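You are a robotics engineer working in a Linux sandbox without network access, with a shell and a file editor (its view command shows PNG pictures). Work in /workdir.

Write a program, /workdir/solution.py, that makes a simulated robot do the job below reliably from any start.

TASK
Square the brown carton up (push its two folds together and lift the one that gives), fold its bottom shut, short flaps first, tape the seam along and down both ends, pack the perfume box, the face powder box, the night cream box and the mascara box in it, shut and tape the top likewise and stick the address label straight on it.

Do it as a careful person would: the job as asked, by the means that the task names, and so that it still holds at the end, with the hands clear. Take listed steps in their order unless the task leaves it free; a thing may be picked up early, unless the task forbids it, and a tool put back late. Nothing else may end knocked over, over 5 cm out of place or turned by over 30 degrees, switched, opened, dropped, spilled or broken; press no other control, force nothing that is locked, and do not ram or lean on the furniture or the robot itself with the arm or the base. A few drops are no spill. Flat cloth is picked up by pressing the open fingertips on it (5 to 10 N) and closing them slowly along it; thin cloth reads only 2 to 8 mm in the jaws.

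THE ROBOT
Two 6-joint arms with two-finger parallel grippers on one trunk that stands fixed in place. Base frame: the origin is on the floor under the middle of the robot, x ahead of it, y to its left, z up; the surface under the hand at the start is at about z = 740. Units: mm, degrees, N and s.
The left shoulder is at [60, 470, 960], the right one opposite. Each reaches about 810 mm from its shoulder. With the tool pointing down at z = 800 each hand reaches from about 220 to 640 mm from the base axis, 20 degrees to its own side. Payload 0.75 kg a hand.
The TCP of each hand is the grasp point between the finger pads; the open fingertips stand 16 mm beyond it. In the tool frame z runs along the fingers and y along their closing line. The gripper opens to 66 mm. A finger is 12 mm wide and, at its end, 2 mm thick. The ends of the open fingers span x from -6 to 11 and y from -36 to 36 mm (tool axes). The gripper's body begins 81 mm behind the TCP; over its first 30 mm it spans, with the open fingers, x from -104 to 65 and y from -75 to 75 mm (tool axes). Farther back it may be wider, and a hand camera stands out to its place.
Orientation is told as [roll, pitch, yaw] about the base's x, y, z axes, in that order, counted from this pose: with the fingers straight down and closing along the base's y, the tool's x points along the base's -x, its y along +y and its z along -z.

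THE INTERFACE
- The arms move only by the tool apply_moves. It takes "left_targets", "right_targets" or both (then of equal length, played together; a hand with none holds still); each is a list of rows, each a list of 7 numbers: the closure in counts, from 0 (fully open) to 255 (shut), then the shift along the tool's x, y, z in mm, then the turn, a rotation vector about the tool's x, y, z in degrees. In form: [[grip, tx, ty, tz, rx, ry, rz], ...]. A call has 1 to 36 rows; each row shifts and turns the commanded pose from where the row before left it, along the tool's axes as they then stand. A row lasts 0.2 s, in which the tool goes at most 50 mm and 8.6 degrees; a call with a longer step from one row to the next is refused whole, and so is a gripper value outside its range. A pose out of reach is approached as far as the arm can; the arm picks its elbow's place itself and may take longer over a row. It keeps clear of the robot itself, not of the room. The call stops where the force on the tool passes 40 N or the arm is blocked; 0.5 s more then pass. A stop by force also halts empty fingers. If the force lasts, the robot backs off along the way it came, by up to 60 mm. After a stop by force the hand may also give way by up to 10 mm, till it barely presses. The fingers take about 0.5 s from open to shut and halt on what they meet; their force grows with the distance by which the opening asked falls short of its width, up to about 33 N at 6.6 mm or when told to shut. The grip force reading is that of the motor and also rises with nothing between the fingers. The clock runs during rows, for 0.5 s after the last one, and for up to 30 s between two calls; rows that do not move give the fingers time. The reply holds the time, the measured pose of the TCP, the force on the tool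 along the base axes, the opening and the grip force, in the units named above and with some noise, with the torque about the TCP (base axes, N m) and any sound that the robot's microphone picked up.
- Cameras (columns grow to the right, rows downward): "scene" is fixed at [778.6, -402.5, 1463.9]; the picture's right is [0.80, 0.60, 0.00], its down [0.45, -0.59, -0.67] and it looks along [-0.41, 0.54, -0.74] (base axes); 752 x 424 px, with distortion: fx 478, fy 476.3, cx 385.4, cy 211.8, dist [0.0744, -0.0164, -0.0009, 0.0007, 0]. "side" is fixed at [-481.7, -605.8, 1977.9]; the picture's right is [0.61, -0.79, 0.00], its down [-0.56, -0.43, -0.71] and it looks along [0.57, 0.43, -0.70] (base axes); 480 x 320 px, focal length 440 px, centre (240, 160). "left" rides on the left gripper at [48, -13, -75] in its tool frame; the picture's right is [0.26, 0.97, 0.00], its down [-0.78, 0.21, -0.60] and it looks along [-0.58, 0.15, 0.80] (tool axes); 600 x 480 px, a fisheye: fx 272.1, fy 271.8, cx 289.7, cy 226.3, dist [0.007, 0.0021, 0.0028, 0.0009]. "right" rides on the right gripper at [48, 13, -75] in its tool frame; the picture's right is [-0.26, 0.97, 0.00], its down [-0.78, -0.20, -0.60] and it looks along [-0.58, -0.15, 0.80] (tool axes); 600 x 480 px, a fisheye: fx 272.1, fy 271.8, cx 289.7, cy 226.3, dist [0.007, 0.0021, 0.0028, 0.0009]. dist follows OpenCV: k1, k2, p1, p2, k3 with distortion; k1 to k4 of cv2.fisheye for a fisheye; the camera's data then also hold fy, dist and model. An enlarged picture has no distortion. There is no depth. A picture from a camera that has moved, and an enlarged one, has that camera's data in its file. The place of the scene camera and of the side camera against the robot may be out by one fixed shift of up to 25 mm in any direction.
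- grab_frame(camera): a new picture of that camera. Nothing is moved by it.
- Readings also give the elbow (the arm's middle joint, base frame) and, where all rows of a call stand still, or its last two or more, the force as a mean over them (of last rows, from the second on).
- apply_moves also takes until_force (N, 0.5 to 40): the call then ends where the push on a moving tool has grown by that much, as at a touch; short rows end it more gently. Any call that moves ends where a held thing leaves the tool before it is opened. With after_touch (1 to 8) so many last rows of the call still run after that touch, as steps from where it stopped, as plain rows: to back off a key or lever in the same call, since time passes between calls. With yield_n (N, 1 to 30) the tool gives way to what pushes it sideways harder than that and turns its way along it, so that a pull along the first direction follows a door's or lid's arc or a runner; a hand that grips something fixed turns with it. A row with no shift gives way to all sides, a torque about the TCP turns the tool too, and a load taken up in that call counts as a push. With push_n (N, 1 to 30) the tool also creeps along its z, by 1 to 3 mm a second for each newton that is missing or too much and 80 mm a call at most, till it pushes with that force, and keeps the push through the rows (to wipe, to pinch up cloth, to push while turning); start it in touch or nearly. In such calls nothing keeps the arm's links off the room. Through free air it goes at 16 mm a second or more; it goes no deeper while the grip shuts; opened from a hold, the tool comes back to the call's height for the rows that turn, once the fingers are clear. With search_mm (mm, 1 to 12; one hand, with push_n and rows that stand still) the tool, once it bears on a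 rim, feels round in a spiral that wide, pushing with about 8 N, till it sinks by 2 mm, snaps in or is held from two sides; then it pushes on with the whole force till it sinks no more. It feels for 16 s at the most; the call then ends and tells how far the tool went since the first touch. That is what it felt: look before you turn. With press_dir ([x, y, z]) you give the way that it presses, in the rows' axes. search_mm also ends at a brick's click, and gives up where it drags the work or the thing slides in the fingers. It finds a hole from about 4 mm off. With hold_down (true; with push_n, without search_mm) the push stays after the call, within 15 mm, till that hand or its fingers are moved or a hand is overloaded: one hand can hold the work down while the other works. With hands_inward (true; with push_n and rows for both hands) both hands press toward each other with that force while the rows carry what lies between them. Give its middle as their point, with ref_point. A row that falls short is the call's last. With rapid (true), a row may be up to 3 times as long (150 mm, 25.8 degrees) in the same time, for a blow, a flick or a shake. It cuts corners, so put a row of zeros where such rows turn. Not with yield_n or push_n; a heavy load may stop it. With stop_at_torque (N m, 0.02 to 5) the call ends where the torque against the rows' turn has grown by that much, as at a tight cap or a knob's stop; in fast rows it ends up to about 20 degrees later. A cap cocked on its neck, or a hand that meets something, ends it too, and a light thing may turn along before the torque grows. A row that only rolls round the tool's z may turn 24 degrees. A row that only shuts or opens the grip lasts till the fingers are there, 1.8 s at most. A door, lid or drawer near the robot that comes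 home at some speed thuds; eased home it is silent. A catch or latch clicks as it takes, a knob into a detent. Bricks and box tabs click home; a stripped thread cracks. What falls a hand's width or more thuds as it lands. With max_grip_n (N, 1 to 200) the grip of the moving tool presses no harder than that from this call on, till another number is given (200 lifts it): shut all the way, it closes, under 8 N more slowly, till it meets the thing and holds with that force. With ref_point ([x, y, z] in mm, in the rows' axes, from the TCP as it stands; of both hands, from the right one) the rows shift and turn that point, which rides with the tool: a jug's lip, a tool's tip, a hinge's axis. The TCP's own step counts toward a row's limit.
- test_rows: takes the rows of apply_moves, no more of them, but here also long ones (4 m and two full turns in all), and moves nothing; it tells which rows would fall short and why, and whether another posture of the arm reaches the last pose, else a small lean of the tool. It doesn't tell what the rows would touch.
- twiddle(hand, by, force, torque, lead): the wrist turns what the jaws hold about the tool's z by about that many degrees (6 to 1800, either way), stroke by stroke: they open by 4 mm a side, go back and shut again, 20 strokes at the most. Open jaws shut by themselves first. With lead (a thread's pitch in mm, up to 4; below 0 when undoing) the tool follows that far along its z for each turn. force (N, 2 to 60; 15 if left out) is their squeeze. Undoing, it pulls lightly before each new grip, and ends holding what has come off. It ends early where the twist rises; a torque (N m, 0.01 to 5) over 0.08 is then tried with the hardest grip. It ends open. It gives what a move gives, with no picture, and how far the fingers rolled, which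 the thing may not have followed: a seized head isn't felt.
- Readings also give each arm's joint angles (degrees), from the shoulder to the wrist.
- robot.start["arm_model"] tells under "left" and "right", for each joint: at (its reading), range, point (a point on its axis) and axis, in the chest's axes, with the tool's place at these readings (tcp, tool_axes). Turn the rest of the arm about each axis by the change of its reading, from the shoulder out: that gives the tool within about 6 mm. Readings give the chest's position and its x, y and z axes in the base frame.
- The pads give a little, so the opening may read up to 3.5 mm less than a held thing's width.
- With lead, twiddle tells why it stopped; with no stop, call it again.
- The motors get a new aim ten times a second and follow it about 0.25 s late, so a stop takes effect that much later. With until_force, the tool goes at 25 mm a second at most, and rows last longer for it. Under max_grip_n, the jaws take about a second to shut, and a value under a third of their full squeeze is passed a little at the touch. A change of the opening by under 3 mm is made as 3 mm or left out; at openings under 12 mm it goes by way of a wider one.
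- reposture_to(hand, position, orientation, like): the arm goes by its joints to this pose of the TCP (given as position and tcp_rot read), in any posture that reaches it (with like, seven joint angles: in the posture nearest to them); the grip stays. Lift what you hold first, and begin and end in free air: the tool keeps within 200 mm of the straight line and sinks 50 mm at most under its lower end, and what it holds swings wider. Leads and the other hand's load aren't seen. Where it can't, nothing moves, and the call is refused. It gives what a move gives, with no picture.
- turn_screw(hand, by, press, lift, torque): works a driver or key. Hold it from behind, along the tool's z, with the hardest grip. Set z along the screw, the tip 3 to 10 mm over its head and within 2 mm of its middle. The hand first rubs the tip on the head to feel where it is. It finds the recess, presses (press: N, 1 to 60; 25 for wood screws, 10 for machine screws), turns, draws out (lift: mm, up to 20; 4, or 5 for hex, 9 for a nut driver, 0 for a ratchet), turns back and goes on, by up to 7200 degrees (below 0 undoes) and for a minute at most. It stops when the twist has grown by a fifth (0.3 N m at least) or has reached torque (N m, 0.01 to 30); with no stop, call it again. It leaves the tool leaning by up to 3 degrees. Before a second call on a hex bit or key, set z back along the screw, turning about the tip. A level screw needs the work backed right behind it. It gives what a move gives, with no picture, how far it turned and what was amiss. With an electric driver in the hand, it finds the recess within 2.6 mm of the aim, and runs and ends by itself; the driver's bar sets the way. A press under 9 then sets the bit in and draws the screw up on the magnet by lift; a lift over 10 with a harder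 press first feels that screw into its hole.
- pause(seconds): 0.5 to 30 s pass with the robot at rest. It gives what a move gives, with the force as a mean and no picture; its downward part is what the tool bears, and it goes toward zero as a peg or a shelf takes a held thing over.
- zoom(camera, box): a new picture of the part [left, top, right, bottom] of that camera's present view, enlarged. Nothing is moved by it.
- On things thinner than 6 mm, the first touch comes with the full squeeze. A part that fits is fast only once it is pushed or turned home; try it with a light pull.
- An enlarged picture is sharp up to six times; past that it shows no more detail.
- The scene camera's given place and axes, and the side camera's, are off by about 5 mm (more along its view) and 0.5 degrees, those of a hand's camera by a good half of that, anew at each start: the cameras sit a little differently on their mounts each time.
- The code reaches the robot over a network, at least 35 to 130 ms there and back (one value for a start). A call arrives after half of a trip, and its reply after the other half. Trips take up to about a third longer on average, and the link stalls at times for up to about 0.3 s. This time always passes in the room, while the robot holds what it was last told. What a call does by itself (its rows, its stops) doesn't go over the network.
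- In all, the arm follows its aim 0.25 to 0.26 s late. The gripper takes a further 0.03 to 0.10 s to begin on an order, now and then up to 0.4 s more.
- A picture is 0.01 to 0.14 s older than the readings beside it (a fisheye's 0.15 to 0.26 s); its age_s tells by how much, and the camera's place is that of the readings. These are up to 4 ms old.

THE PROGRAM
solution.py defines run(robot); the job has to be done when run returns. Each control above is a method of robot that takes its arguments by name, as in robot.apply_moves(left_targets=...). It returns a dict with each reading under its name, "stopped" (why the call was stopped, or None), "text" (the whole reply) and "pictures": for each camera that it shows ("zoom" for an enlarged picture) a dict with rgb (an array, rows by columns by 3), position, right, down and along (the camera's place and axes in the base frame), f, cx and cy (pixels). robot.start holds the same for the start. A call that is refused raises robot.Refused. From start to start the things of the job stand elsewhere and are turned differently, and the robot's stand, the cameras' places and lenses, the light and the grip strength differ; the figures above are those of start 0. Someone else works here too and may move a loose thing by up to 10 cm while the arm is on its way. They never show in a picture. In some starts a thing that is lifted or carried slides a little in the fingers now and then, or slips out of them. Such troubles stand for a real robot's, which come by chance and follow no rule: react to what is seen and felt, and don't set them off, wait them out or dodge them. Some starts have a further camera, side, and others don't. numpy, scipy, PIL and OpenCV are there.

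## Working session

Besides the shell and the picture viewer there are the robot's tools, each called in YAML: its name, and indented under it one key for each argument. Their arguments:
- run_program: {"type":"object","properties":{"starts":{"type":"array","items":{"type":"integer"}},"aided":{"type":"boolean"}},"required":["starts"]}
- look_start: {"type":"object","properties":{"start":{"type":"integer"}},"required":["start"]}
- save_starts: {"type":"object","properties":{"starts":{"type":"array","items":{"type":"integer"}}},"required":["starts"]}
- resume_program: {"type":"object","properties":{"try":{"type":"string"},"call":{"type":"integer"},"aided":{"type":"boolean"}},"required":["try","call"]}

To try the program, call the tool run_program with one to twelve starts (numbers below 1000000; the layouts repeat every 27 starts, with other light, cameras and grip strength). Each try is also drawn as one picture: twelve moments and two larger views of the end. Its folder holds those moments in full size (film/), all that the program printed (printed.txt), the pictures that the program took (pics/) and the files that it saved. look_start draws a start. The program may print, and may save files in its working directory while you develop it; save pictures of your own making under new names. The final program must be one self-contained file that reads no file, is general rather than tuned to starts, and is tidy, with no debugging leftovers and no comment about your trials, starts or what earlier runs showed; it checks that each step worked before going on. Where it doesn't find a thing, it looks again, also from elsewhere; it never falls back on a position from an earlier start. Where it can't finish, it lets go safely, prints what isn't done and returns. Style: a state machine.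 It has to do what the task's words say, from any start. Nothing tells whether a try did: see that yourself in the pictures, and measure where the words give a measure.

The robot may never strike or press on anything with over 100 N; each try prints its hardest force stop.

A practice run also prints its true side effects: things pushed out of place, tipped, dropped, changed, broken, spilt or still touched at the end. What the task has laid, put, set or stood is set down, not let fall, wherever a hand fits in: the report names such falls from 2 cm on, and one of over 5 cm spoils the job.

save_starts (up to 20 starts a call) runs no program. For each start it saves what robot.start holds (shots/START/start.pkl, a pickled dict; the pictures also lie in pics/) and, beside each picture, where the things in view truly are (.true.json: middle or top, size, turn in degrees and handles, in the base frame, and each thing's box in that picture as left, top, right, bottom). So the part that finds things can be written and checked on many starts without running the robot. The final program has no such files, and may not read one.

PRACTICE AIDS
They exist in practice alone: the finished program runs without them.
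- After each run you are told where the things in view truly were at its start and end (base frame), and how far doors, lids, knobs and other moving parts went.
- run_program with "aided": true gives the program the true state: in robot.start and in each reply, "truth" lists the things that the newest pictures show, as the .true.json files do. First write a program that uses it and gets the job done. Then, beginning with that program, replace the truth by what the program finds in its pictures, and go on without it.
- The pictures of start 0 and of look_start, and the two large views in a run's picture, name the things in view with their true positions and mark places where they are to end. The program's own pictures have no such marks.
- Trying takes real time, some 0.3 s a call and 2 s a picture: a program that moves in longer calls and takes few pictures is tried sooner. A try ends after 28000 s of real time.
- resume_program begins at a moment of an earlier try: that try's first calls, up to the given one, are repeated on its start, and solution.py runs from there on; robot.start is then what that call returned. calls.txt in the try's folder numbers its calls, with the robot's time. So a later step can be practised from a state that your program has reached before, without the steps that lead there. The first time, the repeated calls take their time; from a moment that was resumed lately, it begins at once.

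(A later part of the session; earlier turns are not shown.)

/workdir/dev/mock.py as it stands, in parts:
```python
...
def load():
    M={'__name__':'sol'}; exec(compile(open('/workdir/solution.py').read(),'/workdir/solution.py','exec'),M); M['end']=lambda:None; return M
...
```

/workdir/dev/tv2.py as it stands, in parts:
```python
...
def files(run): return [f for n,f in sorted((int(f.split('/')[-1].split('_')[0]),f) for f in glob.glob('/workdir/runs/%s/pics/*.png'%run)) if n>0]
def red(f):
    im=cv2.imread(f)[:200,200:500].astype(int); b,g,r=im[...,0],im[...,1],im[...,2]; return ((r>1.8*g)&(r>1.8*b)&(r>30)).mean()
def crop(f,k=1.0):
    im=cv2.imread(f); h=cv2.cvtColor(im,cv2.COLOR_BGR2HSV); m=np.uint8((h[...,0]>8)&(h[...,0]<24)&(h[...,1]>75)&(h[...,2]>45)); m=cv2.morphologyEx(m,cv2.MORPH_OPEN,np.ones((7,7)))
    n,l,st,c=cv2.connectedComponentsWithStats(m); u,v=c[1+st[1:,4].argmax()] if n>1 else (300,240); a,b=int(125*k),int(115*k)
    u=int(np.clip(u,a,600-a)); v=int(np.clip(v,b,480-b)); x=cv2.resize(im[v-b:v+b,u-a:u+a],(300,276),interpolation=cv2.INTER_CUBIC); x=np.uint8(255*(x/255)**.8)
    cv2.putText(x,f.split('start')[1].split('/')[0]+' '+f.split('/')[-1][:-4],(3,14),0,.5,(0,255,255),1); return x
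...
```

```bash
cd /workdir/dev; python3 - <<'E'
from tv2 import *
rows=[]
for s in (515,521,525,526,532,536,537):
    F=files('163_start%d'%s)
    held=np.array([f.endswith('left.png') and red(f)>.3 for f in F])
    I=[i for i in range(8,len(F)-7) if held[i-7:i+1].all() and not held[i+1:i+3].any()]
    sel=[]
    for i in range(I[0]+7,I[-1]):
        f=F[i]
        if not f.endswith('left.png') or held[i]: continue
        p=json.load(open(f[:-4]+'.json'))['position']
        if np.hypot(p[0]-382,p[1]-113)<110 and 985<p[2]<1075: sel.append(f)
    print(s,[x.split('/')[-1][:-9] for x in sel])
    ims=[crop(f,1.2) for f in sel[-5:]]
    while len(ims)<5: ims.append(np.zeros((276,300,3),np.uint8))
    rows.append(np.hstack(ims))
cv2.imwrite('/workdir/v/pack163.png',np.vstack(rows))
E
for s in 515 521 525 526 532 536 537; do echo "== $s"; cat /workdir/runs/163_start$s/printed.txt; done
```

```text
515 ['753', '792', '817', '843']
521 ['748', '772', '796', '821']
525 ['709', '730', '752', '779']
526 ['713', '736', '761', '784']
532 ['845', '868', '892', '916']
536 ['713', '740', '763', '787']
537 ['754', '775', '799', '822']
== 515
clear: the perfume box is not where it was
pack: stopped in row 4 (left hand): the held thing left the tool; the commanded pose is now the measured one
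The carton is packed, taped and labelled.
== 521
clear: the mascara box is not where it was
The carton is packed, taped and labelled.
== 525
The carton is packed, taped and labelled.
== 526
The carton is packed, taped and labelled.
== 532
The carton is packed, taped and labelled.
== 536
clear: the face powder box is not where it was
The carton is packed, taped and labelled.
== 537
clear: stopped in row 4 (right hand): the held thing left the tool; the commanded pose is now the measured one
The carton is packed, taped and labelled.
```

View /workdir/v/pack163.png

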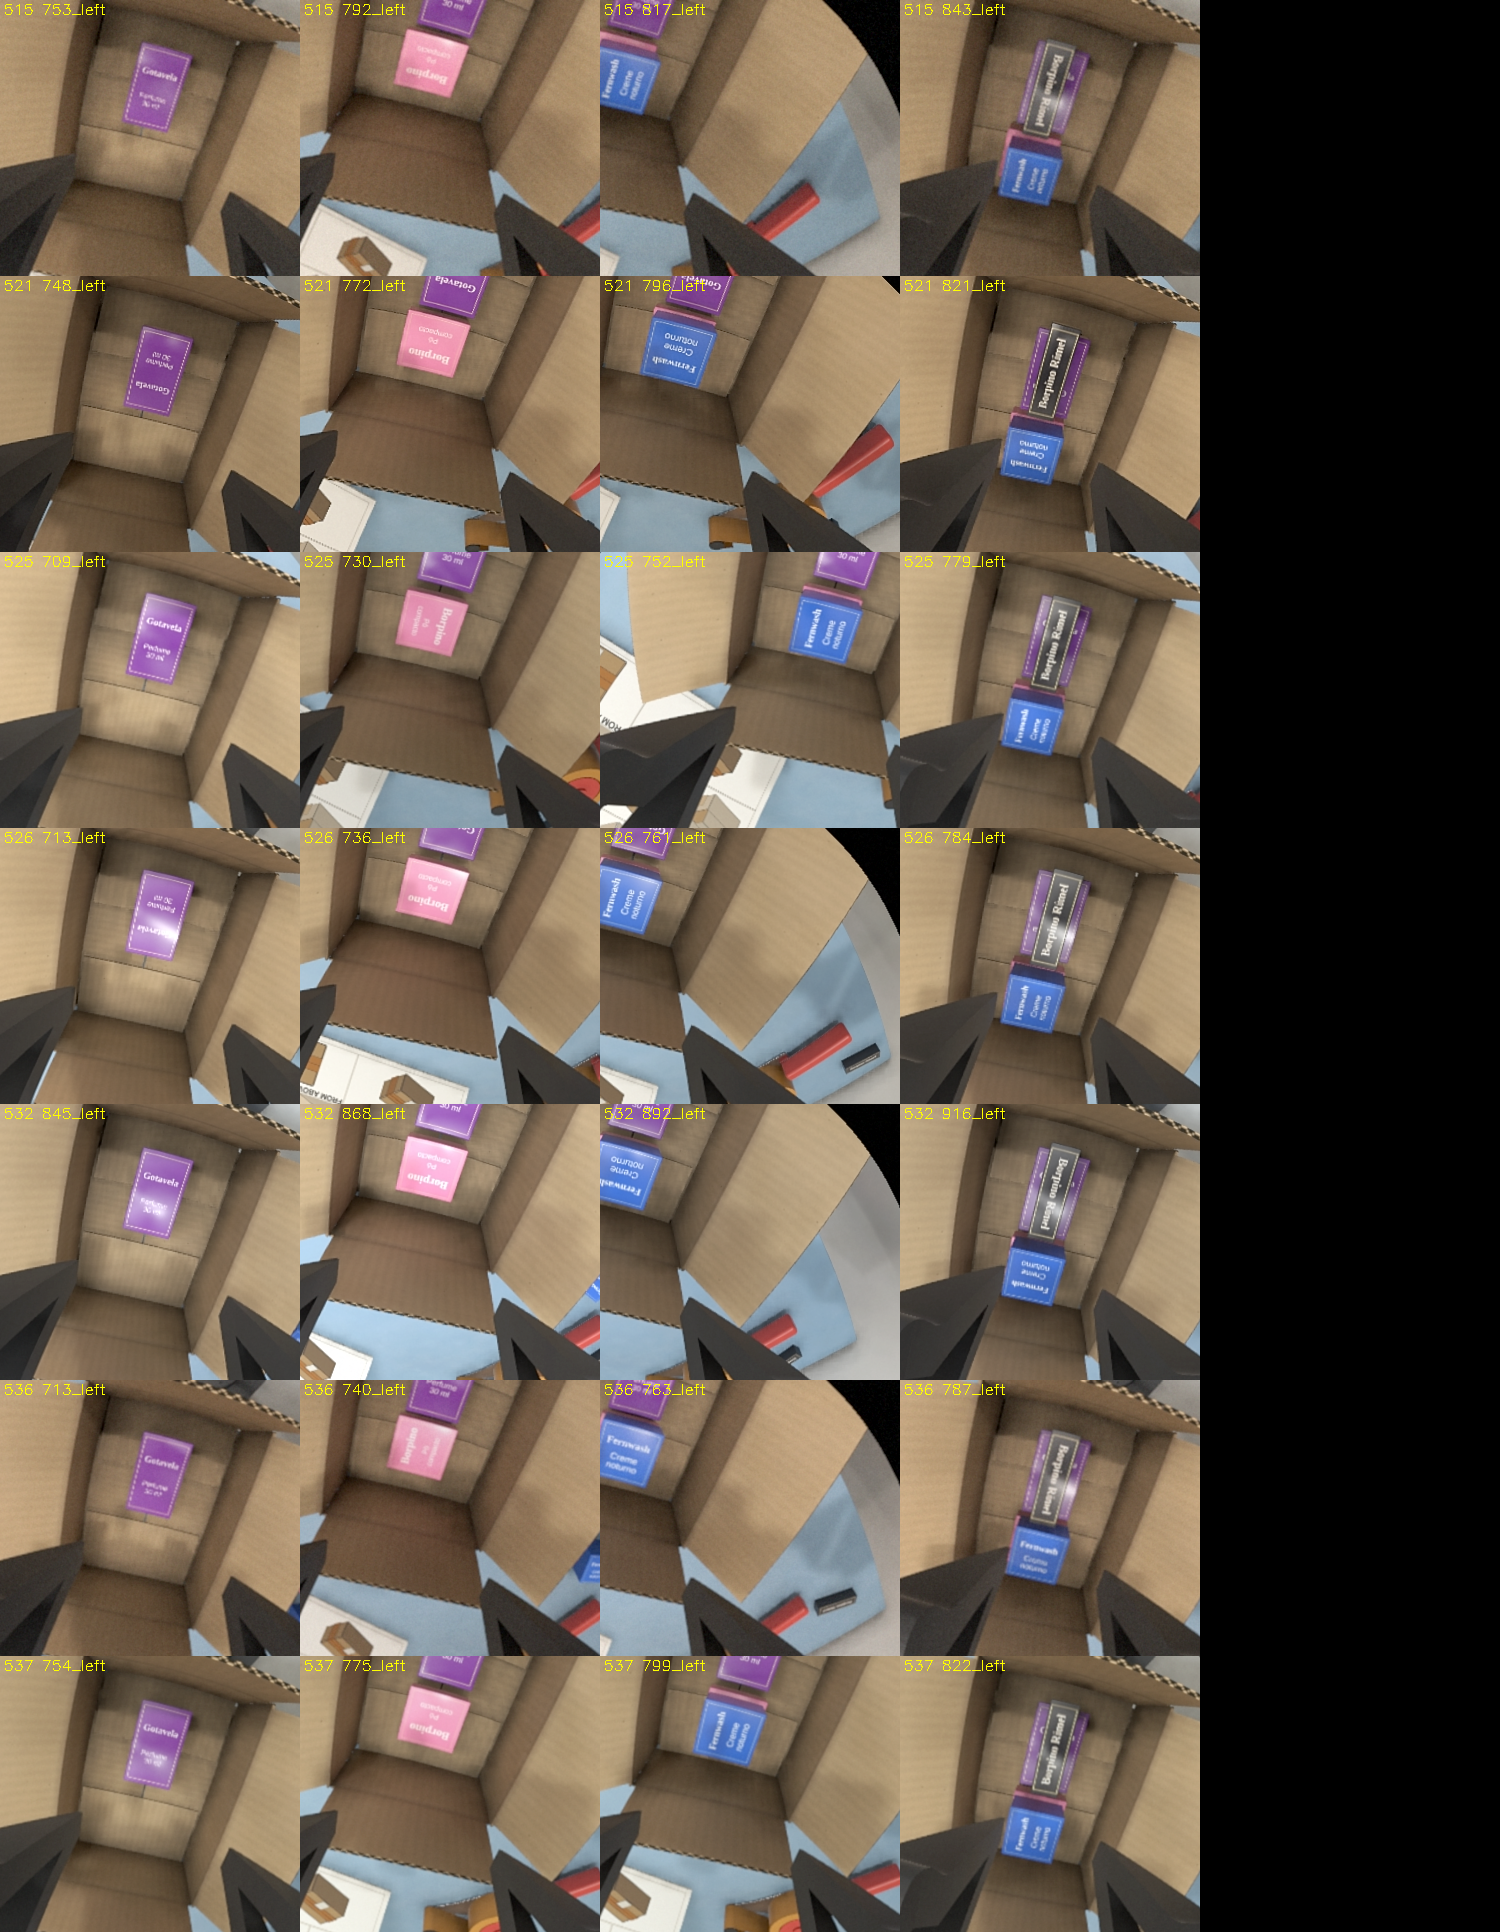

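```bash
cd /workdir; python3 -m py_compile solution.py && echo compiles; md5sum solution.py runs/16[123]_start*/solution.py | cut -d' ' -f1 | sort | uniq -c; grep -nE "open\(|imread|imwrite|pickle|truth|np\.load|np\.save|DEV" solution.py | head; wc -l solution.py; for d in runs/16[12]_start*; do echo "== $d"; cat $d/printed.txt; done
```

```text
compiles
     20 1cc19a5b5b287b596c0d696f5bf5454f
2815 solution.py
== runs/161_start366
pack: the night cream box is not where it was
pack: stopped in row 4 (left hand): the held thing left the tool; the commanded pose is now the measured one
The carton is packed, taped and labelled.
== runs/161_start377
clear: stopped in row 1 (left hand): the held thing left the tool; the commanded pose is now the measured one
check_tape: the tape does not run all the way
check_tape: the tape does not run all the way
The carton is packed, taped and labelled.
== runs/161_start388
The carton is packed, taped and labelled.
== runs/161_start399
clear: stopped in row 4 (left hand): the held thing left the tool; the commanded pose is now the measured one
The carton is packed, taped and labelled.
== runs/161_start410
The carton is packed, taped and labelled.
== runs/161_start421
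The carton is packed, taped and labelled.
== runs/162_start432
clear: the mascara box is not where it was
The carton is packed, taped and labelled.
== runs/162_start443
aim_gun: the tape gun has slid in the fingers
The carton is packed, taped and labelled.
== runs/162_start454
The carton is packed, taped and labelled.
== runs/162_start465
The carton is packed, taped and labelled.
== runs/162_start476
The carton is packed, taped and labelled.
== runs/162_start487
clear: the night cream box is not where it was
The carton is packed, taped and labelled.
```

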